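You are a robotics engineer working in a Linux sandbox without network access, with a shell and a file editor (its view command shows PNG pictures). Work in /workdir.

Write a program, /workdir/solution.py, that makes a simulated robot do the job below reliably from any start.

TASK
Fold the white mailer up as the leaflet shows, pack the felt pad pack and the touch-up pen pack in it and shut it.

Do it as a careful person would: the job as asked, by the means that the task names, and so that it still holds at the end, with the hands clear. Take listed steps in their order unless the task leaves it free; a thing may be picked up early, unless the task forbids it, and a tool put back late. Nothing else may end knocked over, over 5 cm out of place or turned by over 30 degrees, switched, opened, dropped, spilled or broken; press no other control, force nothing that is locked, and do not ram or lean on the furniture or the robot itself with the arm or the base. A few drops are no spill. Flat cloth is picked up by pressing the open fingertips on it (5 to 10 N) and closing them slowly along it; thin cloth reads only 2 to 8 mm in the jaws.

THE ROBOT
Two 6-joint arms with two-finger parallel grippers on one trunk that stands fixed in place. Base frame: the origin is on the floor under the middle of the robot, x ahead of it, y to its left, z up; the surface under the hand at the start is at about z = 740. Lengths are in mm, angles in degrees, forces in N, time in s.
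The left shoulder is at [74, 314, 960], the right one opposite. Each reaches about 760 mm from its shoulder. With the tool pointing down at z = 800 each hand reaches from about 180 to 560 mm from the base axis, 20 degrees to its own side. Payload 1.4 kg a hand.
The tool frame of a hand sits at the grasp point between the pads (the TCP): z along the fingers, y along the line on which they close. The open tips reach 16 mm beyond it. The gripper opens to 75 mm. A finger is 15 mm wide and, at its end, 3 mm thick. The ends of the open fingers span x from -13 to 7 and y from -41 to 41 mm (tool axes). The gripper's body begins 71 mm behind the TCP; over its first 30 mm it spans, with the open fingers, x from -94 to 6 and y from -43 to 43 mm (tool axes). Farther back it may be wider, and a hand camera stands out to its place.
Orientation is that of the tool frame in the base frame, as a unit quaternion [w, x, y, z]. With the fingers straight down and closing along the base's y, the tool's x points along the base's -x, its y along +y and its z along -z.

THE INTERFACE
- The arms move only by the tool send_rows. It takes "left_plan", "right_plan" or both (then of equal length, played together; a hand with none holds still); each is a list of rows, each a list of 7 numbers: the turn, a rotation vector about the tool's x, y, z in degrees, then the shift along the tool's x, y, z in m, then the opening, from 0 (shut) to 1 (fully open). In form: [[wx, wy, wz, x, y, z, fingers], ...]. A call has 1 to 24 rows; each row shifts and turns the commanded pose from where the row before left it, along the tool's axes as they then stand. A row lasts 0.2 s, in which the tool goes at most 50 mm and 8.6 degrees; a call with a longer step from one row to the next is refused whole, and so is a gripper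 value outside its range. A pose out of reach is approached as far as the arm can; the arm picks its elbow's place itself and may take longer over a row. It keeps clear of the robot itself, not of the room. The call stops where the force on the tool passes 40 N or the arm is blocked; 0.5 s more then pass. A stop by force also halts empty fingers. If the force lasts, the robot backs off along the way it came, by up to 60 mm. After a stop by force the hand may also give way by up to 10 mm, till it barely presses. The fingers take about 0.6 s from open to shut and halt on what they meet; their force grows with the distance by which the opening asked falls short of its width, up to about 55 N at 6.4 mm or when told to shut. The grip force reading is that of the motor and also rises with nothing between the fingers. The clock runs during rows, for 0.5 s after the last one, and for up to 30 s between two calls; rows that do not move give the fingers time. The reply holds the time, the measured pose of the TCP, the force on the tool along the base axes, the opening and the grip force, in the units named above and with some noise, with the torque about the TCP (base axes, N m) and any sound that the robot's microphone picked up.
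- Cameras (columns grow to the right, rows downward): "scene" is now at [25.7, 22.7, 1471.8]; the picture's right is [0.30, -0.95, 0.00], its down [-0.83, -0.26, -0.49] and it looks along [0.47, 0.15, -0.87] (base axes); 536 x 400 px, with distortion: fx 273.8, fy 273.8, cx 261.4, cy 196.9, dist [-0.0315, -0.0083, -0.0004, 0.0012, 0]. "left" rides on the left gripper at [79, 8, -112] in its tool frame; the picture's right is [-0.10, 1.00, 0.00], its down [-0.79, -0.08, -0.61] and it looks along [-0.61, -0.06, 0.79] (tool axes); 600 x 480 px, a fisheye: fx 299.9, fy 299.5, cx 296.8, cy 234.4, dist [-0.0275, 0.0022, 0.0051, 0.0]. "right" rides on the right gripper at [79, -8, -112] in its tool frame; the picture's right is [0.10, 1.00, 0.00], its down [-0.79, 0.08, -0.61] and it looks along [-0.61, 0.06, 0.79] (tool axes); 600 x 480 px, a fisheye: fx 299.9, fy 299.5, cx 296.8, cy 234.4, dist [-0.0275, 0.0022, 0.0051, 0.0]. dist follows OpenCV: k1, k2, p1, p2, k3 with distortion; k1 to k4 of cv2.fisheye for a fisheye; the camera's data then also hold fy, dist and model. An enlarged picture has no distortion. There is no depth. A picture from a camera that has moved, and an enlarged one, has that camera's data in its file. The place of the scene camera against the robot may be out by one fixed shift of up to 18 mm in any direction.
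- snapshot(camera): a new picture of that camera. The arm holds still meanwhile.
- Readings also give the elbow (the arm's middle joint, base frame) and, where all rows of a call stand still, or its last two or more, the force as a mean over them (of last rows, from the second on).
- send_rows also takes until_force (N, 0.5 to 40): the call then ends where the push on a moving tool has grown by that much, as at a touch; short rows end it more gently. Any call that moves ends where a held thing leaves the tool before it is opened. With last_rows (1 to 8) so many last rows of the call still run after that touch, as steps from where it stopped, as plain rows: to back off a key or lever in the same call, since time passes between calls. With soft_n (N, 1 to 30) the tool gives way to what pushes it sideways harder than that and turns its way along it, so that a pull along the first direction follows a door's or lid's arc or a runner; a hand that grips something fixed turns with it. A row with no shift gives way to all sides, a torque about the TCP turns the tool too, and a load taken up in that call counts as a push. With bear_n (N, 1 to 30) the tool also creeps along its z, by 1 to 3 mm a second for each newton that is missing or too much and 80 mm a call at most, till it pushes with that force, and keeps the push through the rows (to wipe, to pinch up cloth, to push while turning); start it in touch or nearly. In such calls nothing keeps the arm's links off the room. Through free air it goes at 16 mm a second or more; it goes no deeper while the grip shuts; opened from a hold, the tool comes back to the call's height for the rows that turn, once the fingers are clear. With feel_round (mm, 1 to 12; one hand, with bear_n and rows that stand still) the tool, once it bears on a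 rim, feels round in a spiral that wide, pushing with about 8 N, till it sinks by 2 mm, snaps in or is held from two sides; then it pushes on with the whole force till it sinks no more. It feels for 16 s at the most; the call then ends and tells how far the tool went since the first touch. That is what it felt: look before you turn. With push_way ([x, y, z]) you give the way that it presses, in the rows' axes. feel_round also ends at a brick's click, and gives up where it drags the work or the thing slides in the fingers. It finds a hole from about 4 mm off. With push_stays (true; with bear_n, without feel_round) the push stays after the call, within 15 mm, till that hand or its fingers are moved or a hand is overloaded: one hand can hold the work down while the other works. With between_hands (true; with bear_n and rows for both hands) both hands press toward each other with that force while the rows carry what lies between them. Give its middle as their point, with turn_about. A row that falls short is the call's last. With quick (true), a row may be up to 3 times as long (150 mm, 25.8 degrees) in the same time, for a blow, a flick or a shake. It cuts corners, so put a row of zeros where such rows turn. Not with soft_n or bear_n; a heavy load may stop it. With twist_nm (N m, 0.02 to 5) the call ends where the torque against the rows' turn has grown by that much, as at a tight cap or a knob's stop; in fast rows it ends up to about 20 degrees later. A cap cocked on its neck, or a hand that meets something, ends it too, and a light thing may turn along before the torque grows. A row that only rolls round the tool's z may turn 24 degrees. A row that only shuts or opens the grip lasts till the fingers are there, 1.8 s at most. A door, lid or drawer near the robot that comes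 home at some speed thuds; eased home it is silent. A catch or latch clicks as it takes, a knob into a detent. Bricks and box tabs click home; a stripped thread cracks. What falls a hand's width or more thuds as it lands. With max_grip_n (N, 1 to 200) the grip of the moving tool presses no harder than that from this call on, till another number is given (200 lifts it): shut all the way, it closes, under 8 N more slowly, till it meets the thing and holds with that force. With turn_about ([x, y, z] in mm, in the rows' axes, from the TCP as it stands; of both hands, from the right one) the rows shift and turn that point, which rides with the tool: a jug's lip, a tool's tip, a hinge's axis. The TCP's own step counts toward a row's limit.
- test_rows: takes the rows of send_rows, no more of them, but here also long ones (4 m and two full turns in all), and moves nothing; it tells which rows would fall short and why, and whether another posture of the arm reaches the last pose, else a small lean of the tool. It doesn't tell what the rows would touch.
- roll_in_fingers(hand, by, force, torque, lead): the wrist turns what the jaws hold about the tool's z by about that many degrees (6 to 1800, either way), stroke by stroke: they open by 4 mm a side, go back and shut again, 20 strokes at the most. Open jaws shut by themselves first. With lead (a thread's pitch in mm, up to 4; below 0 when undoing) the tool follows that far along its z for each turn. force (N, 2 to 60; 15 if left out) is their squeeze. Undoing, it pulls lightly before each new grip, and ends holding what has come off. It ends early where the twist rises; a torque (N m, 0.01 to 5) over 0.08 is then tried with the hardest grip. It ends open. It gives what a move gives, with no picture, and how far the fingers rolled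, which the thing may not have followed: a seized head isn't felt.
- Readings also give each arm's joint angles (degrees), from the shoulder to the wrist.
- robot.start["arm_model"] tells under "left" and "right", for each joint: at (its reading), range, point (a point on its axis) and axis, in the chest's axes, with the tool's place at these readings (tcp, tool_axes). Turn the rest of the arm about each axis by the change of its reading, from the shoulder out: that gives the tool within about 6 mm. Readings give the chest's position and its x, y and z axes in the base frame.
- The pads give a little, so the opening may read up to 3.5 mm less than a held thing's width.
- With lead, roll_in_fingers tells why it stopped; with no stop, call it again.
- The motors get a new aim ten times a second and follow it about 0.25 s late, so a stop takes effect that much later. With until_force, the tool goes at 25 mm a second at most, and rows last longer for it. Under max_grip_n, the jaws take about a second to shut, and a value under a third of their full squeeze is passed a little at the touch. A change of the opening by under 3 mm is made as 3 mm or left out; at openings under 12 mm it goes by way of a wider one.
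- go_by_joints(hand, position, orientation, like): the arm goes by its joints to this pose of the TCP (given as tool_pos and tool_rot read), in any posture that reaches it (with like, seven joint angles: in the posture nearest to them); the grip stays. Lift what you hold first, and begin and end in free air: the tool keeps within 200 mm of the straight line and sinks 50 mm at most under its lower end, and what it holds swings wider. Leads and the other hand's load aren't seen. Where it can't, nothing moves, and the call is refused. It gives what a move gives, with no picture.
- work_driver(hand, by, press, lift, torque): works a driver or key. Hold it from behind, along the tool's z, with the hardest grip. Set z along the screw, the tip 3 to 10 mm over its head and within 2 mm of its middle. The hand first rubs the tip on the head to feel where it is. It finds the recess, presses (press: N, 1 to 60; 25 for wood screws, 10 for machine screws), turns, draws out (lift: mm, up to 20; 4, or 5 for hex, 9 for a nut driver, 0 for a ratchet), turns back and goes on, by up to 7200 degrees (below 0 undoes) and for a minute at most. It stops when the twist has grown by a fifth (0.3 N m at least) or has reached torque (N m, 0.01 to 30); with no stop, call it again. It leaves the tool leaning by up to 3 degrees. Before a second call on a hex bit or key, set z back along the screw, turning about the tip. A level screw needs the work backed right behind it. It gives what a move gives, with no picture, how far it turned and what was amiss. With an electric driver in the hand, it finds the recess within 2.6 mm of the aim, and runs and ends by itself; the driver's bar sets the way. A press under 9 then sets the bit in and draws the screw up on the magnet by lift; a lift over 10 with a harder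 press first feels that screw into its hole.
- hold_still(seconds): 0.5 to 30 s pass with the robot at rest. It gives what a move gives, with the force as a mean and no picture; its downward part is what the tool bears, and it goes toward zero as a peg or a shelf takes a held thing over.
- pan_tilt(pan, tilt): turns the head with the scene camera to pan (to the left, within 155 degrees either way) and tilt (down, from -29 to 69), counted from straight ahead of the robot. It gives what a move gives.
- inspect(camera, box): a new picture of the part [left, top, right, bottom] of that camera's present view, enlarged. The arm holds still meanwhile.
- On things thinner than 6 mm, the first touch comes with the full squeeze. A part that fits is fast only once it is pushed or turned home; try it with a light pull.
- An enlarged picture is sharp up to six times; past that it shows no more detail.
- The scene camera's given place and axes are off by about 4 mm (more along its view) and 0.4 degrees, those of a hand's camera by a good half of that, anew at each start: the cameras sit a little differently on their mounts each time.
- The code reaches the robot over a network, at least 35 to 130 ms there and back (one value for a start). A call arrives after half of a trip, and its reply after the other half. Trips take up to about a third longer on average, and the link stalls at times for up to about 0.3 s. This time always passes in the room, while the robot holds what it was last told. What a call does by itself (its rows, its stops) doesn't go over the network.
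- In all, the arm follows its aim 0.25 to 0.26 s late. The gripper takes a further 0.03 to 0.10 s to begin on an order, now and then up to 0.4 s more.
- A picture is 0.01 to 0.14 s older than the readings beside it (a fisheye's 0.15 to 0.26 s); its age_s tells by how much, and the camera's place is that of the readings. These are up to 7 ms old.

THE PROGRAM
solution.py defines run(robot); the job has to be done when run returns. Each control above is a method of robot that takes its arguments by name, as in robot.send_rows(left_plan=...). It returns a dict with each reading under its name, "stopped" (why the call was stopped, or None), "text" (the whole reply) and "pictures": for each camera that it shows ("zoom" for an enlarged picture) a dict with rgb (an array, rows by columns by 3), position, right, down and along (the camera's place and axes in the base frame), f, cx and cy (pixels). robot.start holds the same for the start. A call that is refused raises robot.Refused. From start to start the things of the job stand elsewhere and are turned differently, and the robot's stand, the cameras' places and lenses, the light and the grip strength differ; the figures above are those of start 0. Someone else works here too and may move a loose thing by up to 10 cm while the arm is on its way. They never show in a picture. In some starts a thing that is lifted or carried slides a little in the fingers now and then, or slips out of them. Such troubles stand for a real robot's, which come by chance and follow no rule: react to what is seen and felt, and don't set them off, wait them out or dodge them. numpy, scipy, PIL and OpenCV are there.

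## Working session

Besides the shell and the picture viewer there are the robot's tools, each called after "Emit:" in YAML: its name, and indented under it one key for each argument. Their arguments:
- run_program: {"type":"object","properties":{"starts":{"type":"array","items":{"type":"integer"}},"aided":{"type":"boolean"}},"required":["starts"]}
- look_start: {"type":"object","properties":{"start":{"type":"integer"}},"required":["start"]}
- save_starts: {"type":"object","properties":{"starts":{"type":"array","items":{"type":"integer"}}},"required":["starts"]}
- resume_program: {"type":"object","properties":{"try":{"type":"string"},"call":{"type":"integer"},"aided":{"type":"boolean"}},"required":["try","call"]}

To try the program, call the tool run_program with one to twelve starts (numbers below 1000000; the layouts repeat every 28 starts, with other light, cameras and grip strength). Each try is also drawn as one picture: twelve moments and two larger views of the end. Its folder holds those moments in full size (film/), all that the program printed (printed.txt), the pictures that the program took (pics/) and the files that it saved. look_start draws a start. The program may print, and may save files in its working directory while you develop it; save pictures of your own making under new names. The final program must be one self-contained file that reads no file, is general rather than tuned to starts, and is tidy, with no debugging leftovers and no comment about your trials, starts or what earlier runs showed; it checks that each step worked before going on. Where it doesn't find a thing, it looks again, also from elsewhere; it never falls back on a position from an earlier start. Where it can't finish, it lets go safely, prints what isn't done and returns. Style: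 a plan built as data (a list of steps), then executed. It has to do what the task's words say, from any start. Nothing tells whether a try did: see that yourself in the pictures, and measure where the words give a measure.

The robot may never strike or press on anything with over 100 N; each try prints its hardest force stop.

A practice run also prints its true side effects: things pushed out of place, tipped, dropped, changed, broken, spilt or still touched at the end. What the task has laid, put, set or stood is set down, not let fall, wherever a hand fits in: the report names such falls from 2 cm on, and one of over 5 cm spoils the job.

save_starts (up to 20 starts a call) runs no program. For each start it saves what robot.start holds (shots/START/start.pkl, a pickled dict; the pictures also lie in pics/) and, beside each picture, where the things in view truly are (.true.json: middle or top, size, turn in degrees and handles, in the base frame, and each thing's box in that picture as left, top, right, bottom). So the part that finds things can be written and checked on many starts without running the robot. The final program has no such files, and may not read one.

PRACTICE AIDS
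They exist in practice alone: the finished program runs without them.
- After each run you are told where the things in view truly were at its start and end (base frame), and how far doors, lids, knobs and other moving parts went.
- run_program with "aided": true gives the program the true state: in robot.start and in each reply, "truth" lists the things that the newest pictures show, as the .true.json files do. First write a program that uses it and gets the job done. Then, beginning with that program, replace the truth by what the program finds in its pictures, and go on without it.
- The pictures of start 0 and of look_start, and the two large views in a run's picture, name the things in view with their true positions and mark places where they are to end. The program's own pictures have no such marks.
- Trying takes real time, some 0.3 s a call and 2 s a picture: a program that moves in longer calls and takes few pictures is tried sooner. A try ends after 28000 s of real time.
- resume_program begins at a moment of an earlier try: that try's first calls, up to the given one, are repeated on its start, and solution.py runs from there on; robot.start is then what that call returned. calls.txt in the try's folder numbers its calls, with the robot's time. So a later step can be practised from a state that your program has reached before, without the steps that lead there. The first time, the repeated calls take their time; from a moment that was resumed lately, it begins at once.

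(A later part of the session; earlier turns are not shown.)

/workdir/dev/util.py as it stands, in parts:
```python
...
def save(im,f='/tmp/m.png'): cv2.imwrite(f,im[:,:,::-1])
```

Emit:
run_program:
  starts: [68,69,70,71,72,73]

```text
start 68: the program ran to its end; ended at 106 s after 87 calls; force stops 0; side effects: none; picture: runs/133_start68/film.png
truly, at the start (base frame, mm): white mailer middle [414.0, 41.0, 741.0], turned -110.0 degrees; felt pad pack middle [382.0, -352.0, 748.0], turned -107.0 degrees; white mailer inside top [417.0, 39.0, 743.0], turned -110.0 degrees; touch-up pen pack middle [535.0, 360.0, 748.0], turned 144.0 degrees; white mailer right front ear middle [301.0, -38.0, 741.0], turned to -0.0 degrees (shut 90.0, open 0.0); white mailer right inner wall middle [350.0, -134.0, 741.0], turned to -0.0 degrees (shut 90.0, open 0.0); white mailer right wall top middle [361.0, -105.0, 741.0], turned to -0.0 degrees (shut 90.0, open 0.0); white mailer right outer wall middle [372.0, -74.0, 741.0], turned to -0.0 degrees (shut 90.0, open 0.0); white mailer front wall middle [338.0, 68.0, 741.0], turned to 0.0 degrees (shut 90.0, open 0.0); white mailer right back ear middle [449.0, -92.0, 741.0], turned to 0.0 degrees (shut 90.0, open 0.0); white mailer back wall middle [489.0, 13.0, 741.0], turned to -0.0 degrees (shut 90.0, open 0.0); white mailer right lid wing middle [528.0, -111.0, 741.0], turned to 0.0 degrees (shut 90.0, open 0.0); white mailer left front ear middle [378.0, 174.0, 741.0], turned to -0.0 degrees (shut 90.0, open 0.0); white mailer lid middle [563.0, -14.0, 741.0], turned to -0.0 degrees (shut 90.0, open 0.0); white mailer left outer wall middle [456.0, 156.0, 741.0], turned to -0.0 degrees (shut 90.0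, open 0.0); white mailer left inner wall middle [478.0, 216.0, 741.0], turned to -0.0 degrees (shut 90.0, open 0.0)
truly, at the end (base frame, mm): white mailer middle [414.0, 41.0, 741.0], turned -110.0 degrees; felt pad pack middle [373.0, -385.0, 748.0], turned 180.0 degrees; white mailer inside top [417.0, 39.0, 743.0], turned -110.0 degrees; touch-up pen pack middle [378.0, 425.0, 748.0], turned 178.0 degrees; white mailer left front ear middle [378.0, 174.0, 741.0], turned to -0.0 degrees (shut 90.0, open 0.0); white mailer right inner wall middle [350.0, -134.0, 741.0], turned to -0.0 degrees (shut 90.0, open 0.0); white mailer left inner wall middle [478.0, 216.0, 741.0], turned to -0.0 degrees (shut 90.0, open 0.0); mailer leaflet middle [609.0, -375.0, 873.0], turned -80.0 degrees; white mailer left wall top middle [467.0, 186.0, 741.0], turned to -0.0 degrees (shut 90.0, open 0.0); white mailer right wall top middle [361.0, -105.0, 741.0], turned to -0.0 degrees (shut 90.0, open 0.0); white mailer left outer wall middle [456.0, 156.0, 741.0], turned to -0.0 degrees (shut 90.0, open 0.0); white mailer right outer wall middle [372.0, -74.0, 741.0], turned to -0.0 degrees (shut 90.0, open 0.0); white mailer front wall middle [338.0, 68.0, 741.0], turned to 0.0 degrees (shut 90.0, open 0.0); white mailer right front ear middle [301.0, -38.0, 741.0], turned to -0.0 degrees (shut 90.0, open 0.0); white mailer right back ear middle [449.0, -92.0, 741.0], turned to 0.0 degrees (shut 90.0, open 0.0)
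truly, parts that move: white mailer right front ear turns from 90 (shut) to 0 (open) degrees: -0 at the start, -0 to -0 on the way, -0 at the end; white mailer right inner wall turns from 90 (shut) to 0 (open) degrees: -0 at the start, -0 to -0 on the way, -0 at the end; white mailer right wall top turns from 90 (shut) to 0 (open) degrees: -0 at the start, -0 to -0 on the way, -0 at the end; white mailer right outer wall turns from 90 (shut) to 0 (open) degrees: -0 at the start, -0 to -0 on the way, -0 at the end; white mailer front wall turns from 90 (shut) to 0 (open) degrees: 0 at the start, 0 to 0 on the way, 0 at the end; white mailer right back ear turns from 90 (shut) to 0 (open) degrees: 0 at the start, 0 to 0 on the way, 0 at the end; white mailer back wall turns from 90 (shut) to 0 (open) degrees: -0 at the start, -0 to -0 on the way, -0 at the end; white mailer right lid wing turns from 90 (shut) to 0 (open) degrees: 0 at the start, 0 to 0 on the way, 0 at the end
slide the mailer between the hands: it found no way there; nothing moved
slide the mailer between the hands: it found no way there; nothing moved
slide the mailer between the hands: it found no way there; nothing moved
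slide the mailer between the hands: it found no way there; nothing moved
slide the mailer between the hands: it found no way there; nothing moved
slide the mailer between the hands: it found no way there; nothing moved
Not done: slide the mailer between the hands; calibrate the arms there; lay the felt pad pack aside; lay the pen pack aside; raise the front wall; fold the front wall up; raise the back wall; fold the back wall up; bend the left wing back; bend the right wing back; fold the left front ear in; fold the left back ear in; fold the right front ear in; fold the right back ear in; square the front wall; square the back wall; lift the right flap; roll the right flap over; lift the left flap; roll the left flap over; pack the felt pad pack; pack the pen pack; fold the tuck in; fold the right wing in; fold the left wing in; shut the lid

start 69: the program ran to its end; ended at 1092 s after 459 calls; force stops 0; side effects: none; picture: runs/133_start69/film.png
truly, at the start (base frame, mm): white mailer middle [454.0, 77.0, 741.0], turned -79.0 degrees; felt pad pack middle [354.0, -207.0, 748.0], turned 121.0 degrees; white mailer inside top [458.0, 77.0, 743.0], turned -79.0 degrees; touch-up pen pack middle [402.0, 353.0, 748.0], turned -169.0 degrees; white mailer left front ear middle [355.0, 172.0, 741.0], turned to -0.0 degrees (shut 90.0, open 0.0); white mailer left wall top middle [424.0, 229.0, 741.0], turned to -0.0 degrees (shut 90.0, open 0.0); white mailer left inner wall middle [419.0, 260.0, 741.0], turned to -0.0 degrees (shut 90.0, open 0.0); white mailer left outer wall middle [431.0, 197.0, 741.0], turned to -0.0 degrees (shut 90.0, open 0.0); white mailer right front ear middle [397.0, -49.0, 741.0], turned to -0.0 degrees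 (shut 90.0, open 0.0); white mailer front wall middle [375.0, 62.0, 741.0], turned to 0.0 degrees (shut 90.0, open 0.0); white mailer left back ear middle [510.0, 202.0, 741.0], turned to 0.0 degrees (shut 90.0, open 0.0); white mailer right wall top middle [483.0, -75.0, 741.0], turned to -0.0 degrees (shut 90.0, open 0.0); white mailer right outer wall middle [477.0, -44.0, 741.0], turned to -0.0 degrees (shut 90.0, open 0.0); white mailer right inner wall middle [489.0, -106.0, 741.0], turned to -0.0 degrees (shut 90.0, open 0.0); white mailer back wall middle [533.0, 92.0, 741.0], turned to -0.0 degrees (shut 90.0, open 0.0); white mailer left lid wing middle [591.0, 208.0, 741.0], turned to 0.0 degrees (shut 90.0, open 0.0)
truly, at the end (base frame, mm): white mailer middle [443.0, 92.0, 741.0], turned -88.0 degrees; touch-up pen pack middle [429.0, 89.0, 751.0], turned 91.0 degrees; white mailer left wall top middle [440.0, 183.0, 800.0], turned to 80.3 degrees (shut 90.0, open 0.0); white mailer left front ear middle [410.0, 181.0, 769.0], turned to 89.5 degrees (shut 90.0, open 0.0); white mailer left outer wall middle [440.0, 186.0, 771.0], turned to 89.6 degrees (shut 90.0, open 0.0); white mailer left inner wall middle [440.0, 179.0, 772.0], turned to 98.9 degrees (shut 90.0, open 0.0); white mailer left lid wing middle [441.0, 175.0, 776.0], turned to 89.0 degrees (shut 90.0, open 0.0); white mailer front wall middle [391.0, 90.0, 770.0], turned to 89.2 degrees (shut 90.0, open 0.0); white mailer tuck flap middle [394.0, 91.0, 769.0], turned to 88.2 degrees (shut 90.0, open 0.0); white mailer lid middle [443.0, 92.0, 797.0], turned to 91.4 degrees (shut 90.0, open 0.0); black mini drawer middle [352.0, -792.0, 762.0], turned -86.0 degrees
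truly, parts that move: white mailer left front ear turns from 90 (shut) to 0 (open) degrees: -0 at the start, -22.9 to 172 on the way, 89.5 at the end; white mailer left wall top turns from 90 (shut) to 0 (open) degrees: -0 at the start, -0 to 98.3 on the way, 80.3 at the end; white mailer left inner wall turns from 90 (shut) to 0 (open) degrees: -0 at the start, -0 to 110.1 on the way, 98.9 at the end; white mailer left outer wall turns from 90 (shut) to 0 (open) degrees: -0 at the start, -0 to 90.5 on the way, 89.6 at the end; white mailer right front ear turns from 90 (shut) to 0 (open) degrees: -0 at the start, -22.9 to 172 on the way, 89.5 at the end; white mailer front wall turns from 90 (shut) to 0 (open) degrees: 0 at the start, 0 to 144.5 on the way, 89.2 at the end; white mailer left back ear turns from 90 (shut) to 0 (open) degrees: 0 at the start, -27.2 to 172 on the way, 89.5 at the end; white mailer right wall top turns from 90 (shut) to 0 (open) degrees: -0 at the start, -0.3 to 98.6 on the way, 90.4 at the end
The mailer is folded, packed and shut.

start 70: the program ran to its end; ended at 1125 s after 494 calls; force stops 0; side effects: none; picture: runs/133_start70/film.png
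truly, at the start (base frame, mm): white mailer middle [464.0, 106.0, 741.0], turned -68.0 degrees; felt pad pack middle [418.0, -115.0, 748.0], turned -1.0 degrees; white mailer inside top [468.0, 107.0, 743.0], turned -68.0 degrees; touch-up pen pack middle [597.0, 374.0, 748.0], turned -51.0 degrees; mailer leaflet middle [676.0, -365.0, 873.0], turned -97.0 degrees; white mailer left inner wall middle [394.0, 279.0, 741.0], turned to -0.0 degrees (shut 90.0, open 0.0); white mailer left wall top middle [406.0, 249.0, 741.0], turned to -0.0 degrees (shut 90.0, open 0.0); white mailer left outer wall middle [418.0, 219.0, 741.0], turned to -0.0 degrees (shut 90.0, open 0.0); white mailer left front ear middle [349.0, 180.0, 741.0], turned to -0.0 degrees (shut 90.0, open 0.0); white mailer left back ear middle [496.0, 240.0, 741.0], turned to 0.0 degrees (shut 90.0, open 0.0)
truly, at the end (base frame, mm): white mailer middle [442.0, 12.0, 741.0], turned -86.0 degrees; touch-up pen pack middle [430.0, 7.0, 751.0], turned -88.0 degrees; white mailer left wall top middle [437.0, 102.0, 800.0], turned to 80.9 degrees (shut 90.0, open 0.0); white mailer left front ear middle [407.0, 100.0, 769.0], turned to 89.5 degrees (shut 90.0, open 0.0); white mailer left outer wall middle [436.0, 105.0, 771.0], turned to 89.6 degrees (shut 90.0, open 0.0); white mailer left inner wall middle [437.0, 98.0, 772.0], turned to 98.3 degrees (shut 90.0, open 0.0); white mailer left lid wing middle [438.0, 94.0, 776.0], turned to 89.7 degrees (shut 90.0, open 0.0); white mailer right front ear middle [419.0, -80.0, 769.0], turned to 89.4 degrees (shut 90.0, open 0.0); white mailer right wall top middle [448.0, -78.0, 800.0], turned to 82.6 degrees (shut 90.0, open 0.0); white mailer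 right outer wall middle [448.0, -82.0, 771.0], turned to 89.6 degrees (shut 90.0, open 0.0); mailer leaflet middle [676.0, -365.0, 873.0], turned -97.0 degrees; white mailer right inner wall middle [448.0, -75.0, 772.0], turned to 96.6 degrees (shut 90.0, open 0.0); white mailer right lid wing middle [449.0, -70.0, 776.0], turned to 89.0 degrees (shut 90.0, open 0.0)
truly, parts that move: white mailer left inner wall turns from 90 (shut) to 0 (open) degrees: -0 at the start, -0.1 to 110.5 on the way, 98.3 at the end; white mailer left wall top turns from 90 (shut) to 0 (open) degrees: -0 at the start, -0.1 to 98.4 on the way, 80.9 at the end; white mailer left outer wall turns from 90 (shut) to 0 (open) degrees: -0 at the start, -0.1 to 90.4 on the way, 89.6 at the end; white mailer left front ear turns from 90 (shut) to 0 (open) degrees: -0 at the start, -22 to 172 on the way, 89.5 at the end; white mailer left back ear turns from 90 (shut) to 0 (open) degrees: 0 at the start, -26.8 to 171.3 on the way, 89.5 at the end; white mailer left lid wing turns from 90 (shut) to 0 (open) degrees: 0 at the start, -16 to 153.2 on the way, 89.7 at the end; white mailer front wall turns from 90 (shut) to 0 (open) degrees: 0 at the start, 0 to 144.2 on the way, 89.2 at the end; white mailer right front ear turns from 90 (shut) to 0 (open) degrees: -0 at the start, -22 to 172 on the way, 89.4 at the end
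The mailer is folded, packed and shut.

start 71: the program ran to its end; ended at 1253 s after 586 calls; force stops 0; side effects: none; picture: runs/133_start71/film.png
truly, at the start (base frame, mm): white mailer middle [522.0, -14.0, 741.0], turned 138.0 degrees; felt pad pack middle [466.0, -430.0, 748.0], turned -85.0 degrees; white mailer inside top [520.0, -17.0, 743.0], turned 138.0 degrees; touch-up pen pack middle [565.0, 219.0, 748.0], turned -56.0 degrees; white mailer tuck flap middle [365.0, -188.0, 741.0], turned to -0.0 degrees (shut 90.0, open 0.0); white mailer right inner wall middle [384.0, 111.0, 741.0], turned to -0.0 degrees (shut 90.0, open 0.0); white mailer right wall top middle [408.0, 90.0, 741.0], turned to -0.0 degrees (shut 90.0, open 0.0); white mailer lid middle [415.0, -132.0, 741.0], turned to -0.0 degrees (shut 90.0, open 0.0); white mailer right back ear middle [386.0, 3.0, 741.0], turned to 0.0 degrees (shut 90.0, open 0.0); white mailer right outer wall middle [432.0, 68.0, 741.0], turned to -0.0 degrees (shut 90.0, open 0.0); white mailer right lid wing middle [339.0, -63.0, 741.0], turned to 0.0 degrees (shut 90.0, open 0.0); white mailer left lid wing middle [491.0, -202.0, 741.0], turned to 0.0 degrees (shut 90.0, open 0.0); white mailer back wall middle [468.0, -74.0, 741.0], turned to -0.0 degrees (shut 90.0, open 0.0); white mailer right front ear middle [492.0, 120.0, 741.0], turned to -0.0 degrees (shut 90.0, open 0.0); white mailer left back ear middle [552.0, -148.0, 741.0], turned to 0.0 degrees (shut 90.0, open 0.0); white mailer front wall middle [576.0, 45.0, 741.0], turned to 0.0 degrees (shut 90.0, open 0.0)
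truly, at the end (base frame, mm): white mailer middle [433.0, 11.0, 741.0], turned -89.0 degrees; white mailer inside top [437.0, 11.0, 743.0], turned -89.0 degrees; touch-up pen pack middle [422.0, 5.0, 751.0], turned -90.0 degrees; white mailer left wall top middle [431.0, 101.0, 800.0], turned to 82.7 degrees (shut 90.0, open 0.0); white mailer left front ear middle [401.0, 100.0, 769.0], turned to 89.4 degrees (shut 90.0, open 0.0); white mailer left outer wall middle [431.0, 105.0, 771.0], turned to 89.6 degrees (shut 90.0, open 0.0); white mailer left inner wall middle [431.0, 97.0, 772.0], turned to 96.5 degrees (shut 90.0, open 0.0); white mailer left lid wing middle [432.0, 92.0, 776.0], turned to 92.1 degrees (shut 90.0, open 0.0); white mailer right wall top middle [435.0, -79.0, 800.0], turned to 81.2 degrees (shut 90.0, open 0.0); white mailer right front ear middle [406.0, -80.0, 769.0], turned to 89.4 degrees (shut 90.0, open 0.0); mailer leaflet middle [674.0, -409.0, 873.0], turned -94.0 degrees; white mailer right outer wall middle [435.0, -82.0, 771.0], turned to 89.6 degrees (shut 90.0, open 0.0); white mailer right inner wall middle [435.0, -75.0, 772.0], turned to 98.0 degrees (shut 90.0, open 0.0); white mailer right lid wing middle [436.0, -71.0, 776.0], turned to 89.0 degrees (shut 90.0, open 0.0); white mailer right back ear middle [463.0, -78.0, 769.0], turned to 89.5 degrees (shut 90.0, open 0.0)
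truly, parts that move: white mailer tuck flap turns from 90 (shut) to 0 (open) degrees: -0 at the start, -0 to 147.2 on the way, 88.1 at the end; white mailer right inner wall turns from 90 (shut) to 0 (open) degrees: -0 at the start, -0 to 110.1 on the way, 98 at the end; white mailer right wall top turns from 90 (shut) to 0 (open) degrees: -0 at the start, -0.4 to 98 on the way, 81.2 at the end; white mailer lid turns from 90 (shut) to 0 (open) degrees: -0 at the start, -3 to 91.5 on the way, 91.4 at the end; white mailer right back ear turns from 90 (shut) to 0 (open) degrees: 0 at the start, -24.4 to 172 on the way, 89.5 at the end; white mailer right outer wall turns from 90 (shut) to 0 (open) degrees: -0 at the start, -0.2 to 90.6 on the way, 89.6 at the end; white mailer right lid wing turns from 90 (shut) to 0 (open) degrees: 0 at the start, 0 to 146.7 on the way, 89 at the end; white mailer left lid wing turns from 90 (shut) to 0 (open) degrees: 0 at the start, -14.1 to 156.7 on the way, 92.1 at the end
The mailer is folded, packed and shut.

start 72: the program ran to its end; ended at 1009 s after 476 calls; force stops 0; side effects: none; picture: runs/133_start72/film.png
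truly, at the start (base frame, mm): white mailer middle [320.0, 5.0, 741.0], turned -100.0 degrees; felt pad pack middle [406.0, -222.0, 748.0], turned 125.0 degrees; white mailer inside top [324.0, 5.0, 743.0], turned -100.0 degrees; touch-up pen pack middle [314.0, 294.0, 748.0], turned 91.0 degrees; white mailer right outer wall middle [298.0, -115.0, 741.0], turned to -0.0 degrees (shut 90.0, open 0.0); white mailer right wall top middle [293.0, -147.0, 741.0], turned to -0.0 degrees (shut 90.0, open 0.0); white mailer right back ear middle [378.0, -119.0, 741.0], turned to 0.0 degrees (shut 90.0, open 0.0); white mailer right inner wall middle [287.0, -178.0, 741.0], turned to -0.0 degrees (shut 90.0, open 0.0); white mailer right front ear middle [222.0, -91.0, 741.0], turned to -0.0 degrees (shut 90.0, open 0.0); white mailer back wall middle [399.0, -9.0, 741.0], turned to -0.0 degrees (shut 90.0, open 0.0); white mailer left outer wall middle [342.0, 126.0, 741.0], turned to -0.0 degrees (shut 90.0, open 0.0); white mailer left front ear middle [262.0, 130.0, 741.0], turned to -0.0 degrees (shut 90.0, open 0.0); white mailer left wall top middle [347.0, 158.0, 741.0], turned to -0.0 degrees (shut 90.0, open 0.0); white mailer front wall middle [241.0, 20.0, 741.0], turned to 0.0 degrees (shut 90.0, open 0.0); white mailer right lid wing middle [459.0, -124.0, 741.0], turned to 0.0 degrees (shut 90.0, open 0.0); white mailer left inner wall middle [353.0, 189.0, 741.0], turned to -0.0 degrees (shut 90.0, open 0.0)
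truly, at the end (base frame, mm): white mailer middle [440.0, 31.0, 741.0], turned -93.0 degrees; felt pad pack middle [465.0, 2.0, 751.0], turned -94.0 degrees; white mailer inside top [444.0, 31.0, 743.0], turned -93.0 degrees; touch-up pen pack middle [408.0, 429.0, 748.0], turned 180.0 degrees; white mailer left front ear middle [417.0, 123.0, 769.0], turned to 89.4 degrees (shut 90.0, open 0.0); white mailer left wall top middle [446.0, 121.0, 800.0], turned to 81.4 degrees (shut 90.0, open 0.0); mailer leaflet middle [632.0, -372.0, 873.0], turned -92.0 degrees; white mailer left lid wing middle [498.0, 131.0, 850.0], turned to 1.8 degrees (shut 90.0, open 0.0); white mailer left outer wall middle [446.0, 125.0, 771.0], turned to 89.6 degrees (shut 90.0, open 0.0); white mailer left inner wall middle [446.0, 118.0, 772.0], turned to 97.8 degrees (shut 90.0, open 0.0); white mailer right lid wing middle [486.0, -75.0, 850.0], turned to 0.2 degrees (shut 90.0, open 0.0); white mailer right wall top middle [435.0, -59.0, 800.0], turned to 80.8 degrees (shut 90.0, open 0.0); white mailer right front ear middle [406.0, -57.0, 769.0], turned to 89.4 degrees (shut 90.0, open 0.0); white mailer right outer wall middle [435.0, -62.0, 771.0], turned to 89.6 degrees (shut 90.0, open 0.0); white mailer right inner wall middle [435.0, -55.0, 772.0], turned to 98.4 degrees (shut 90.0, open 0.0)
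truly, parts that move: white mailer right outer wall turns from 90 (shut) to 0 (open) degrees: -0 at the start, -0 to 90.6 on the way, 89.6 at the end; white mailer right wall top turns from 90 (shut) to 0 (open) degrees: -0 at the start, -0.4 to 98.1 on the way, 80.8 at the end; white mailer right back ear turns from 90 (shut) to 0 (open) degrees: 0 at the start, -26 to 172 on the way, 89.4 at the end; white mailer right inner wall turns from 90 (shut) to 0 (open) degrees: -0 at the start, -1.3 to 110.3 on the way, 98.4 at the end; white mailer right front ear turns from 90 (shut) to 0 (open) degrees: -0 at the start, -27.9 to 172 on the way, 89.4 at the end; white mailer back wall turns from 90 (shut) to 0 (open) degrees: -0 at the start, -0 to 147.1 on the way, 89.4 at the end; white mailer left outer wall turns from 90 (shut) to 0 (open) degrees: -0 at the start, -0 to 90.4 on the way, 89.6 at the end; white mailer left front ear turns from 90 (shut) to 0 (open) degrees: -0 at the start, -27.9 to 168.8 on the way, 89.4 at the end
pack the pen pack: the pen pack was moved, or the fingers missed it
pack the pen pack: the pen pack was moved, or the fingers missed it
pack the pen pack: the pen pack was moved, or the fingers missed it
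pack the pen pack: the pen pack was moved, or the fingers missed it
pack the pen pack: the pen pack was moved, or the fingers missed it
pack the pen pack: the pen pack was moved, or the fingers missed it
Not done: pack the pen pack; fold the tuck in; fold the right wing in; fold the left wing in; shut the lid

start 73: the program ran to its end; ended at 1185 s after 533 calls; force stops 0; side effects: none; picture: runs/133_start73/film.png
truly, at the start (base frame, mm): white mailer middle [492.0, -17.0, 741.0], turned 151.0 degrees; felt pad pack middle [384.0, -369.0, 748.0], turned -1.0 degrees; white mailer inside top [490.0, -20.0, 743.0], turned 151.0 degrees; touch-up pen pack middle [471.0, 269.0, 748.0], turned -135.0 degrees; white mailer lid middle [414.0, -156.0, 741.0], turned to -0.0 degrees (shut 90.0, open 0.0); white mailer right lid wing middle [324.0, -106.0, 741.0], turned to 0.0 degrees (shut 90.0, open 0.0); white mailer tuck flap middle [377.0, -221.0, 741.0], turned to -0.0 degrees (shut 90.0, open 0.0); white mailer back wall middle [452.0, -87.0, 741.0], turned to -0.0 degrees (shut 90.0, open 0.0); white mailer right back ear middle [355.0, -31.0, 741.0], turned to 0.0 degrees (shut 90.0, open 0.0); white mailer left lid wing middle [504.0, -206.0, 741.0], turned to 0.0 degrees (shut 90.0, open 0.0); white mailer right inner wall middle [329.0, 74.0, 741.0], turned to -0.0 degrees (shut 90.0, open 0.0); white mailer left back ear middle [551.0, -141.0, 741.0], turned to 0.0 degrees (shut 90.0, open 0.0); white mailer right wall top middle [357.0, 59.0, 741.0], turned to -0.0 degrees (shut 90.0, open 0.0); white mailer right outer wall middle [385.0, 43.0, 741.0], turned to -0.0 degrees (shut 90.0, open 0.0); white mailer right front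 ear middle [432.0, 107.0, 741.0], turned to -0.0 degrees (shut 90.0, open 0.0); white mailer left outer wall middle [599.0, -77.0, 741.0], turned to -0.0 degrees (shut 90.0, open 0.0)
truly, at the end (base frame, mm): white mailer middle [435.0, 12.0, 741.0], turned -87.0 degrees; felt pad pack middle [463.0, -11.0, 751.0], turned 93.0 degrees; touch-up pen pack middle [424.0, 14.0, 751.0], turned 92.0 degrees; white mailer left wall top middle [430.0, 102.0, 800.0], turned to 86.7 degrees (shut 90.0, open 0.0); white mailer left front ear middle [401.0, 100.0, 769.0], turned to 89.4 degrees (shut 90.0, open 0.0); white mailer left outer wall middle [430.0, 105.0, 771.0], turned to 89.5 degrees (shut 90.0, open 0.0); white mailer left inner wall middle [431.0, 98.0, 772.0], turned to 92.6 degrees (shut 90.0, open 0.0); white mailer left lid wing middle [432.0, 93.0, 776.0], turned to 92.9 degrees (shut 90.0, open 0.0); white mailer right wall top middle [440.0, -78.0, 800.0], turned to 81.2 degrees (shut 90.0, open 0.0); white mailer right outer wall middle [440.0, -81.0, 771.0], turned to 89.6 degrees (shut 90.0, open 0.0); white mailer right inner wall middle [439.0, -74.0, 772.0], turned to 98.0 degrees (shut 90.0, open 0.0); white mailer right lid wing middle [440.0, -70.0, 776.0], turned to 89.0 degrees (shut 90.0, open 0.0); mailer leaflet middle [689.0, -418.0, 873.0], turned -92.0 degrees; white mailer right back ear middle [468.0, -77.0, 769.0], turned to 89.5 degrees (shut 90.0, open 0.0)
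truly, parts that move: white mailer lid turns from 90 (shut) to 0 (open) degrees: -0 at the start, -3.4 to 91.5 on the way, 91.4 at the end; white mailer right lid wing turns from 90 (shut) to 0 (open) degrees: 0 at the start, 0 to 151.4 on the way, 89 at the end; white mailer tuck flap turns from 90 (shut) to 0 (open) degrees: -0 at the start, -0 to 150.1 on the way, 88.2 at the end; white mailer back wall turns from 90 (shut) to 0 (open) degrees: -0 at the start, -0 to 147.3 on the way, 91.2 at the end; white mailer right back ear turns from 90 (shut) to 0 (open) degrees: 0 at the start, -26.7 to 172 on the way, 89.5 at the end; white mailer left lid wing turns from 90 (shut) to 0 (open) degrees: 0 at the start, -15.9 to 158.6 on the way, 92.9 at the end; white mailer right inner wall turns from 90 (shut) to 0 (open) degrees: -0 at the start, -0 to 110 on the way, 98 at the end; white mailer left back ear turns from 90 (shut) to 0 (open) degrees: 0 at the start, -26.7 to 172 on the way, 89.5 at the end
pack the pen pack: the pen pack was moved, or the fingers missed it
The mailer is folded, packed and shut.
```

```bash
cd /workdir; cat fin/prep.py | sed -n 1,338p
```

```text
# ---------------------------------------------------------------- getting ready
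GRASP_HEIGHT = 8
# The head's pan and tilt from which to look for the mailer, one after the other.
GAZES = [(0, 60), (0, 54), (15, 58), (-15, 58), (0, 66), (30, 58)]
# From where the hands' cameras look at the blank: the place against its middle, and azimuth, dip and roll.
SIGHTS = [(-70, 130, 130, 50, 80, 0), (-20, 110, 90, 85, 55, 0), (-30, 100, 80, 80, 50, 70),
          (-70, 110, 80, 20, 55, 0), (-50, 110, 80, 50, 55, -60)]


def at_rest(arm, aside=420):
    """A hand's pose high up and out of the head camera's view."""
    return pose([250, arm.side * aside, 950], DOWN)


def lowest(R, opening):
    """The corner of the fingertips that is lowest in this orientation."""
    corners = np.array([[x, y, TIP] for x in (-6, 6) for y in (-opening / 2, opening / 2)])
    height = corners @ R[2]
    return corners[height < height.min() + .01].mean(0)


def grasps(pack, dip, offset=0.):
    """The two poses that take a pack by its long sides, with the fingers leaning only along it."""
    return [tips_at([*at(pack, -way * offset * X)[:2], TABLE + GRASP_HEIGHT], tool(heading(pack) + 90 - 90 * way, dip))
            for way in (1, -1)]


def carried(start, end, spin, n=7):
    """Poses from start to the place end, turned by spin about the upright on the way."""
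    return [pose(start[:3, 3] + (end - start[:3, 3]) * t, rot(Z, spin * t) @ start[:3, :3])
            for t in np.linspace(0, 1, n)]


class Bench:
    """Finding the things, and bringing them to where both hands can work on them."""

    def __init__(self, robot):
        self.rig = Rig(robot)
        self.left, self.right = self.rig.left, self.rig.right
        self.eyes = self.box = self.place = self.edge = self.leaflet = None
        self.packs, self.taken, self.calibrations, self.tries = {}, {}, 0, 0

    def other(self, arm):
        return self.left if arm is self.right else self.right

    def move(self, paths, **options):
        stopped = self.rig.move(paths, **options)
        if stopped:
            raise Trouble(stopped)

    def go(self, arm, *waypoints, **options):
        self.move({arm: list(waypoints)}, **options)

    def clearance(self, arm, q):
        """How far the hand and forearm are from the leaflet in this posture."""
        T, _, points = arm.true_chain(q)
        links = [points[2:5].mean(0), *points[2:5], 2 * points[4] - at(T, WRIST)]
        return min(off_leaflet(self.leaflet, at(T, HAND)), off_leaflet(self.leaflet, links) - 45)

    def ease(self, arm, poses):
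        """The least margin to the joints' stops (degrees) and the leaflet (mm) at these poses; -1 if out of reach."""
        margins = [min(arm.margin(q), self.clearance(arm, q) - 10) for q in arm.postures(poses)]
        return min(margins) if len(margins) == len(poses) else -1

    def free_route(self, arm, goal):
        """Joint readings through which the arm gets to this pose, if need be by way of places nearer the robot."""
        def drawn(T, height):
            return [*arm.postures([pose([min(T[0, 3], 390), T[1, 3], max(T[2, 3], height)], T[:3, :3])])]

        def routes():
            yield end
            for height in (860, 920):
                first, second = drawn(arm.goal, height), drawn(goal, height)
                yield from (second + end, first + end, first + second + end)
            yield first + [*arm.postures([at_rest(arm)])] + second + end

        def room(route):
            steps = [q for a, b in zip([arm.goal_q, *route], route) for q in np.linspace(a, b, 12)]
            return [min(self.clearance(arm, q), at(arm.true_chain(q)[0], HAND)[:, 2].min() - TABLE) for q in steps]
        end = [*arm.postures([goal])]
        if not end:
            raise Trouble(f'the {arm.name} arm does not reach {goal[:3, 3].round()}')
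        for route in routes():
            rooms = room(route)
            if min(rooms) > min(30, rooms[0] - 4, rooms[-1] - 4):
                return route
        raise Trouble(f'the {arm.name} arm finds no free way')

    def travel(self, goals, **options):
        stopped = self.rig.travel({arm: self.free_route(arm, T) for arm, T in goals.items()}, **options)
        if stopped:
            raise Trouble(stopped)

    def clear_view(self, *arms, aside=420):
        self.travel({arm: at_rest(arm, aside) for arm in arms or (self.left, self.right)})

    def find_blank(self, level=False):
        for aside in (None, 420, 520):
            if aside:
                self.clear_view(aside=aside)
            self.box = self.eyes.blank(level)
            if self.box is not None:
                return
        raise Trouble('the flat mailer is not to be seen')

    def survey(self):
        """Find the blank, the table's edge and the leaflet, and choose a work place."""
        self.clear_view()
        self.eyes = Eyes(self.rig, *GAZES[self.tries])
        self.find_blank(level=True)
        view = self.eyes.wide()
        self.edge = spot_table_edge(view)
        self.leaflet = spot_leaflet(view, self.box, self.edge)
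        if self.leaflet is None:
            self.leaflet = spot_leaflet(self.eyes.glance(-25), self.box, self.edge)
        self.choose_place()

    def choose_place(self):
        """Where both hands reach the mailer, clear of the leaflet. On a far table it juts over the edge."""
        near, left = (np.inf, -np.inf) if self.leaflet is None else self.leaflet
        x = np.median([self.edge + 128, 434, near - 100] if self.edge < 315 else [self.edge + 70, 434, self.edge + 80])
        self.place = on_table(x, max(20, left + np.interp(near - x, [100, 170, 220], [168, 152, 120])))

    def sight(self, arm, wide=False):
        """Learn from the flat blank in the hand's camera where the hand truly is."""
        pic = self.rig.snapshot(arm)
        if not arm.sightings:
            arm.mount = fit_mount(pic, arm.mount)
        tilts = [(0, 0, 0), *np.r_[np.eye(3), -np.eye(3)] * 5] if wide else [(0, 0, 0)]
        reaches = (40, 25, 14, 8, 4, 3, 3) if wide else (8, 4, 3, 3)
        for tilt in tilts:
            guess = nudge(arm.now, [0, 0, 0, *tilt])
            camera, _, count, share = fit_flat(pic, lambda x: (nudge(guess, x) @ arm.mount, self.box),
                                               np.array([8, 8, 8, 4, 4, 4.]), reaches)
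            if share > .75 and count > 60:
                arm.learn(camera)
                return True
        return False

    def calibrate(self):
        """Show each hand's camera the blank from five postures."""
        kept = {arm: (list(arm.sightings), arm.errors) for arm in (self.left, self.right)}
        blank = self.box
        middle = np.clip(blank[:3, 3], [390, -40, 0], [450, 90, FLOOR])
        self.move({arm: [OPENING] for arm in kept})
        for x, y, z, azimuth, dip, roll in SIGHTS:
            self.travel({arm: pose(middle + [x, arm.side * y, z], tool(-arm.side * azimuth, dip, -arm.side * roll))
                         for arm in kept})
            self.move({arm: [None] for arm in kept}, rest=1)
            for arm in kept:
                self.sight(arm, wide=len(arm.sightings) < 4)
        self.clear_view()
        self.find_blank()
        shift = np.abs(at(self.box, EDGE_POINT) - at(blank, EDGE_POINT)).max()
        if shift > 2 or any(len(arm.sightings) < len(old) + 4 for arm, (old, _) in kept.items()):
            for arm in kept:
                (arm.sightings, arm.errors), arm.local = kept[arm], np.zeros(6)
            raise Trouble('the hand cameras did not see the mailer lying still')
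        self.calibrations += 1

    def hand_view(self, arm):
        pic = self.rig.snapshot(arm)
        return View(pic, arm.now @ arm.mount)

    def views(self, arm):
        """Pictures of the table, from more and more places."""
        yield self.eyes.wide()
        for aside in (420, 520, 320):
            self.clear_view(aside=aside)
            yield self.eyes.wide()
            yield from map(self.hand_view, (arm, self.other(arm)))
        yield from map(self.eyes.glance, (30 * arm.side, -30 * arm.side))

    def find_pack(self, name, arm):
        for view in self.views(arm):
            pack = spot_pack(view, name)
            if pack is not None:
                self.packs[name] = pack
                return pack
        raise Trouble(f'the {name} is not to be seen')

    def best_way(self, arm, ways):
        """Of these lists of poses, the first that stays well off the joints' stops and the leaflet, or the best."""
        best = (3, None)
        for way in ways:
            ease = self.ease(arm, [raised(way[0], 70), *way, raised(way[-1], 70)])
            best = max(best, (ease, way), key=lambda option: option[0])
            if ease > 18:
                break
        return best[1]

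    def pull_in(self, arm, pack):
        """Draw a pack that lies too far off toward the shoulder, with the fingertips on its top."""
        away = unit((pack[:3, 3] - arm.points[0]) * [1, 1, 0])
        R = tool(np.degrees(np.arctan2(away[1], away[0])), 46)
        T = tips_at([*pack[:2, 3], TABLE + 17], R, lowest(R, 0))
        self.travel({arm: nudge(T, [*away[:2] * -40, 70, 0, 0, 0])})
        self.go(arm, (raised(T, 25), 16))
        near = pose(-away * 90) @ T
        self.go(arm, T, [0, 0, -5], (near, list(-2 * away - 5 * Z)), [0, 0, 0], raised(near, 70), speed=8)

    def take(self, arm, name, ways):
        """Grip a pack. ways(pack) lists ways to carry it, each beginning with a grasp; the one chosen is returned."""
        pack, width, confirmed = self.find_pack(name, arm), PACKS[name][1], False
        for _ in range(6):
            way = self.best_way(arm, ways(pack))
            if way is None:
                self.pull_in(arm, pack)
                seen = None
            else:
                self.travel({arm: raised(way[0], 70)})
                self.go(arm, OPENING, rest=1)
                seen = spot_pack(self.hand_view(arm), name)
                if seen is None and confirmed:
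                    # Glare can hide a pack from the hand's camera; the head's has seen it here twice.
                    seen = pack
            if seen is None:
                self.clear_view(arm)
                before, pack = pack, self.find_pack(name, arm)
                confirmed = np.linalg.norm(gap(before, pack)[0]) < 6
                continue
            swing = wrap(2 * (heading(seen) - heading(pack))) / 2
            if np.linalg.norm(gap(pack, seen)[0]) < 15 and abs(swing) < 8:
                break
            pack = seen
        else:
            raise Trouble(f'the {name} cannot be reached')
        self.log('seen %s' % np.r_[gap(pack, seen)[0][:2], swing])
        grasp = slid(pack, [*gap(pack, seen)[0][:2], swing]) @ inv(pack) @ way[0]
        self.go(arm, raised(grasp, 26), speed=8, rest=1)
        still = spot_pack(self.hand_view(arm), name)
        self.log('still %s' % (still is not None and gap(seen, still)[0][:2]))
        shift = gap(seen, seen if still is None else still)[0]
        if 8 < np.linalg.norm(shift) < 35:
            grasp = pose(shift) @ grasp
            self.go(arm, raised(grasp, 26), speed=8, rest=1)
        if np.linalg.norm(shift) < 35:
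            self.go(arm, min(OPENING, width + 26), grasp, speed=8, rest=1)
            if gap(grasp, arm.now)[0][2] < 5:
                self.set_grip(arm, 0)
        self.log('gripped')
        if abs(arm.width - width) > 6:
            self.release(arm, OPENING)
            raise Trouble(f'the {name} was moved, or the fingers missed it')
        self.taken[arm] = grasp
        return [grasp, *way[1:]]

    def set_grip(self, arm, opening):
        """Shut the fingers gently on a pack or open them, in one step: an opening near its width would crush it."""
        arm.grip = opening
        self.taken.pop(arm, None)
        self.go(arm, None, rest=3 if opening else 6, max_grip_n=10)

    def carry(self, arm, name, *poses, speed=14):
        self.go(arm, *poses, speed=speed, spin=5, rest=1, carrying=True)
        if arm.width < PACKS[name][1] - 6:
            raise Trouble(f'the {name} slipped out of the fingers')

    def release(self, arm, opening):
        self.set_grip(arm, opening)
        self.go(arm, (raised(arm.goal, 70), [0, 0, 0]), speed=10, max_grip_n=200)

    def put_back(self, arm):
        """Set a pack that is still in the hand down where it was taken."""
        self.go(arm, raised(arm.goal, max(0, TABLE + 100 - at(arm.goal, END)[2])), speed=10)
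        self.travel({arm: raised(self.taken[arm], 95)})
        self.go(arm, self.taken[arm], speed=8, rest=1)
        self.release(arm, OPENING)

    def parked(self, name):
        """Whether a pack lies clear of the room that the hands and the mailer need, and within easy reach."""
        if name not in self.packs:
            return False
        x, y, _ = at(self.packs[name], CUBE * PACKS[name]).T
        return np.abs(y - self.place[1, 3]).min() > 335 and x.mean() < self.place[0, 3] + 66

    def park(self, name, arm):
        """Set a pack aside, lengthwise to the robot if it can, carrying it just over the table."""
        self.find_pack(name, arm)
        if self.parked(name):
            return
        past_blank = min((at(self.box, EDGE_POINT)[:, 1] * arm.side).max() + 110, 510)
        spot = np.array([max(self.place[0, 3] - 20, self.edge + 80),
                         arm.side * max(arm.side * self.place[1, 3] + 405, past_blank), 0])

        def ways(pack):
            square = -wrap(2 * heading(pack)) / 2
            for spin, dip in itertools.product((square, square / 2, 0, 35, -35, 70, -70), (90, 75, 60)):
                for grasp in grasps(pack, dip):
                    yield carried(grasp, spot + grasp[:3, 3] * Z + rot(Z, spin) @ gap(pack, grasp)[0] * (X + Y), spin)
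        way = self.take(arm, name, ways)
        self.carry(arm, name, *[raised(T, 14) for T in way])
        self.carry(arm, name, (way[-1], [0, 0, -2]), speed=4)
        self.log('down')
        self.release(arm, min(OPENING, PACKS[name][1] + 20))
        self.clear_view(arm)
        self.find_pack(name, arm)

    def shove(self, paths):
        """Skim the fingertips over the table, a step at a time, and lift them as soon as one of them sticks."""
        def ways(k):
            return {arm: unit(gap(path[k - 1], path[k])[0]) for arm, path in paths.items()}
        stopped = self.rig.move({arm: [raised(path[0], 8), (path[0], [0, 0, -1.5])] for arm, path in paths.items()},
                                speed=8)
        for k in range(1, len(paths[self.left])):
            if stopped or any(np.linalg.norm(at(arm.goal, END) - at(arm.now, END)) > 9 for arm in paths):
                break
            stopped = self.rig.move({arm: [(paths[arm][k], list(.8 * way - 1.5 * Z))] for arm, way in ways(k).items()},
                                    speed=7)
        self.log('stroke %d of %d' % (k, len(paths[self.left]) - 1))
        back = {arm: pose(at(arm.now, END) - at(arm.goal, END) - 3 * ways(k)[arm]) @ arm.goal for arm in paths}
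        self.rig.move({arm: [([0, 0, 0], raised(T, 4)), raised(T, 60)] for arm, T in back.items()}, speed=14)

    def in_place(self):
        d, w = gap(self.box, self.place)
        return abs(d[0]) < 10 and -14 < d[1] < 9 and abs(w[2]) < 3

    def slide_blank(self):
        """Slide and turn the flat blank to its place between a fingertip of each hand, stroke by stroke.
        After that the packs are to be looked for anew."""
        pusher = Pusher((self.left, self.right), self.edge, self.leaflet, self.packs)
        for _ in range(24):
            self.find_blank()
            if self.in_place():
                self.packs.clear()
                return
            paths, blank = pusher.plan(self.box, self.place, max(25 - 9 * self.tries, 7)), self.box
            self.travel({arm: raised(path[0], 50) for arm, path in paths.items()})
            self.move({arm: [0] for arm in paths})
            if not any([self.sight(arm) for arm in paths]):
                self.find_blank()
                if np.abs(at(self.box, EDGE_POINT) - at(blank, EDGE_POINT)).max() > 8:
                    continue
                self.travel({arm: raised(path[0], 50) for arm, path in paths.items()})
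            self.shove(paths)
        raise Trouble('the mailer does not follow the fingers')
```

```bash
cd /workdir; sed -n 40,90p runs/133_start68/calls.txt | tr '\n' ';'; ls runs/133_start68/film; ls runs/133_start72/pics/*.png | tail -50 | xargs -n1 basename | tr '\n' ' '
```

```text
40 48.5 s send_rows;41 53.1 s send_rows;42 54.6 s send_rows;43 56.2 s send_rows;44 58.2 s send_rows;45 60.9 s send_rows;46 61.0 s snapshot;47 61.1 s snapshot;48 61.2 s snapshot;49 65.4 s send_rows;50 66.3 s send_rows;51 66.4 s snapshot;52 68.5 s send_rows;53 68.5 s snapshot;54 70.6 s send_rows;55 74.5 s send_rows;56 79.1 s send_rows;57 80.7 s send_rows;58 82.2 s send_rows;59 84.2 s send_rows;60 86.3 s send_rows;61 86.4 s snapshot;62 87.0 s snapshot;63 87.3 s inspect;64 91.7 s send_rows;65 92.2 s snapshot;66 92.5 s inspect;67 93.5 s send_rows;68 94.1 s snapshot;69 94.4 s inspect;70 95.4 s send_rows;71 96.0 s snapshot;72 96.3 s inspect;73 97.2 s send_rows;74 97.8 s snapshot;75 98.1 s inspect;76 99.0 s send_rows;77 99.6 s snapshot;78 100.0 s inspect;79 100.9 s send_rows;80 105.1 s send_rows;81 105.9 s go_by_joints;00_0s.png
01_6s.png
02_20s.png
03_35s.png
04_37s.png
05_55s.png
06_61s.png
07_75s.png
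08_86s.png
09_92s.png
10_98s.png
11_106s.png
274_zoom.png 277_zoom.png 287_zoom.png 294_zoom.png 303_zoom.png 313_zoom.png 324_zoom.png 332_zoom.png 335_zoom.png 351_zoom.png 367_zoom.png 385_zoom.png 391_zoom.png 407_zoom.png 425_zoom.png 430_scene.png 434_right.png 437_right.png 448_zoom.png 449_zoom.png 451_scene.png 454_left.png 457_left.png 461_zoom.png 463_zoom.png 464_scene.png 468_left.png 470_left.png 474_zoom.png 476_zoom.png 477_scene.png 480_left.png 482_left.png 486_zoom.png 488_zoom.png 489_scene.png 492_left.png 495_left.png 499_zoom.png 501_zoom.png 502_scene.png 505_left.png 507_left.png 511_zoom.png 513_zoom.png 514_scene.png 518_left.png 520_left.png 524_zoom.png 525_zoom.png 
```

View /workdir/runs/133_start68/film.png

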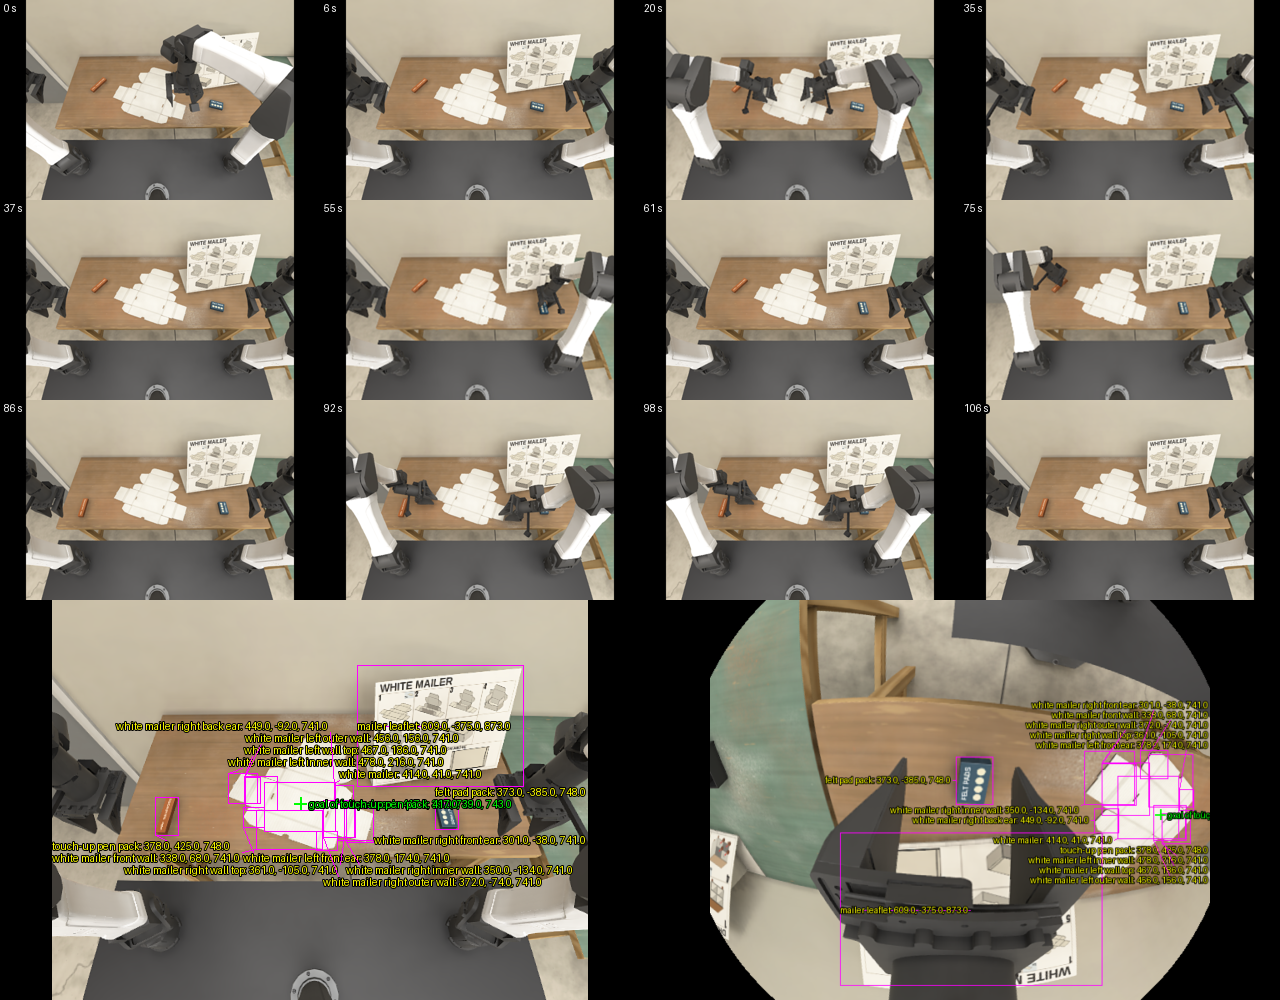

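```bash
cd /workdir; tail -8 runs/133_start68/calls.txt; python - <<'E'
from PIL import Image
fs=['451_scene','454_left','457_left','468_left','470_left','520_left']
im=Image.new('RGB',(1800,960))
for i,f in enumerate(fs): im.paste(Image.open(f'/workdir/runs/133_start72/pics/{f}.png').convert('RGB'),(i%3*600,i//3*480))
im.save('/tmp/m.png')
E
sed -n 398,425p runs/133_start72/calls.txt | tr '\n' ';'
```

```text
74 97.8 s snapshot
75 98.1 s inspect
76 99.0 s send_rows
77 99.6 s snapshot
78 100.0 s inspect
79 100.9 s send_rows
80 105.1 s send_rows
81 105.9 s go_by_joints
398 902.8 s inspect;399 904.5 s inspect;400 908.0 s send_rows;401 908.1 s snapshot;402 910.6 s send_rows;403 912.1 s send_rows;404 912.2 s snapshot;405 914.2 s send_rows;406 915.4 s hold_still;407 915.4 s snapshot;408 918.1 s send_rows;409 919.7 s send_rows;410 921.6 s send_rows;411 921.7 s inspect;412 925.8 s send_rows;413 925.8 s inspect;414 925.9 s snapshot;415 928.4 s send_rows;416 929.4 s send_rows;417 930.5 s hold_still;418 930.5 s snapshot;419 932.6 s send_rows;420 932.6 s snapshot;421 934.7 s send_rows;422 936.3 s send_rows;423 938.3 s send_rows;424 938.3 s inspect;425 942.4 s send_rows;
```

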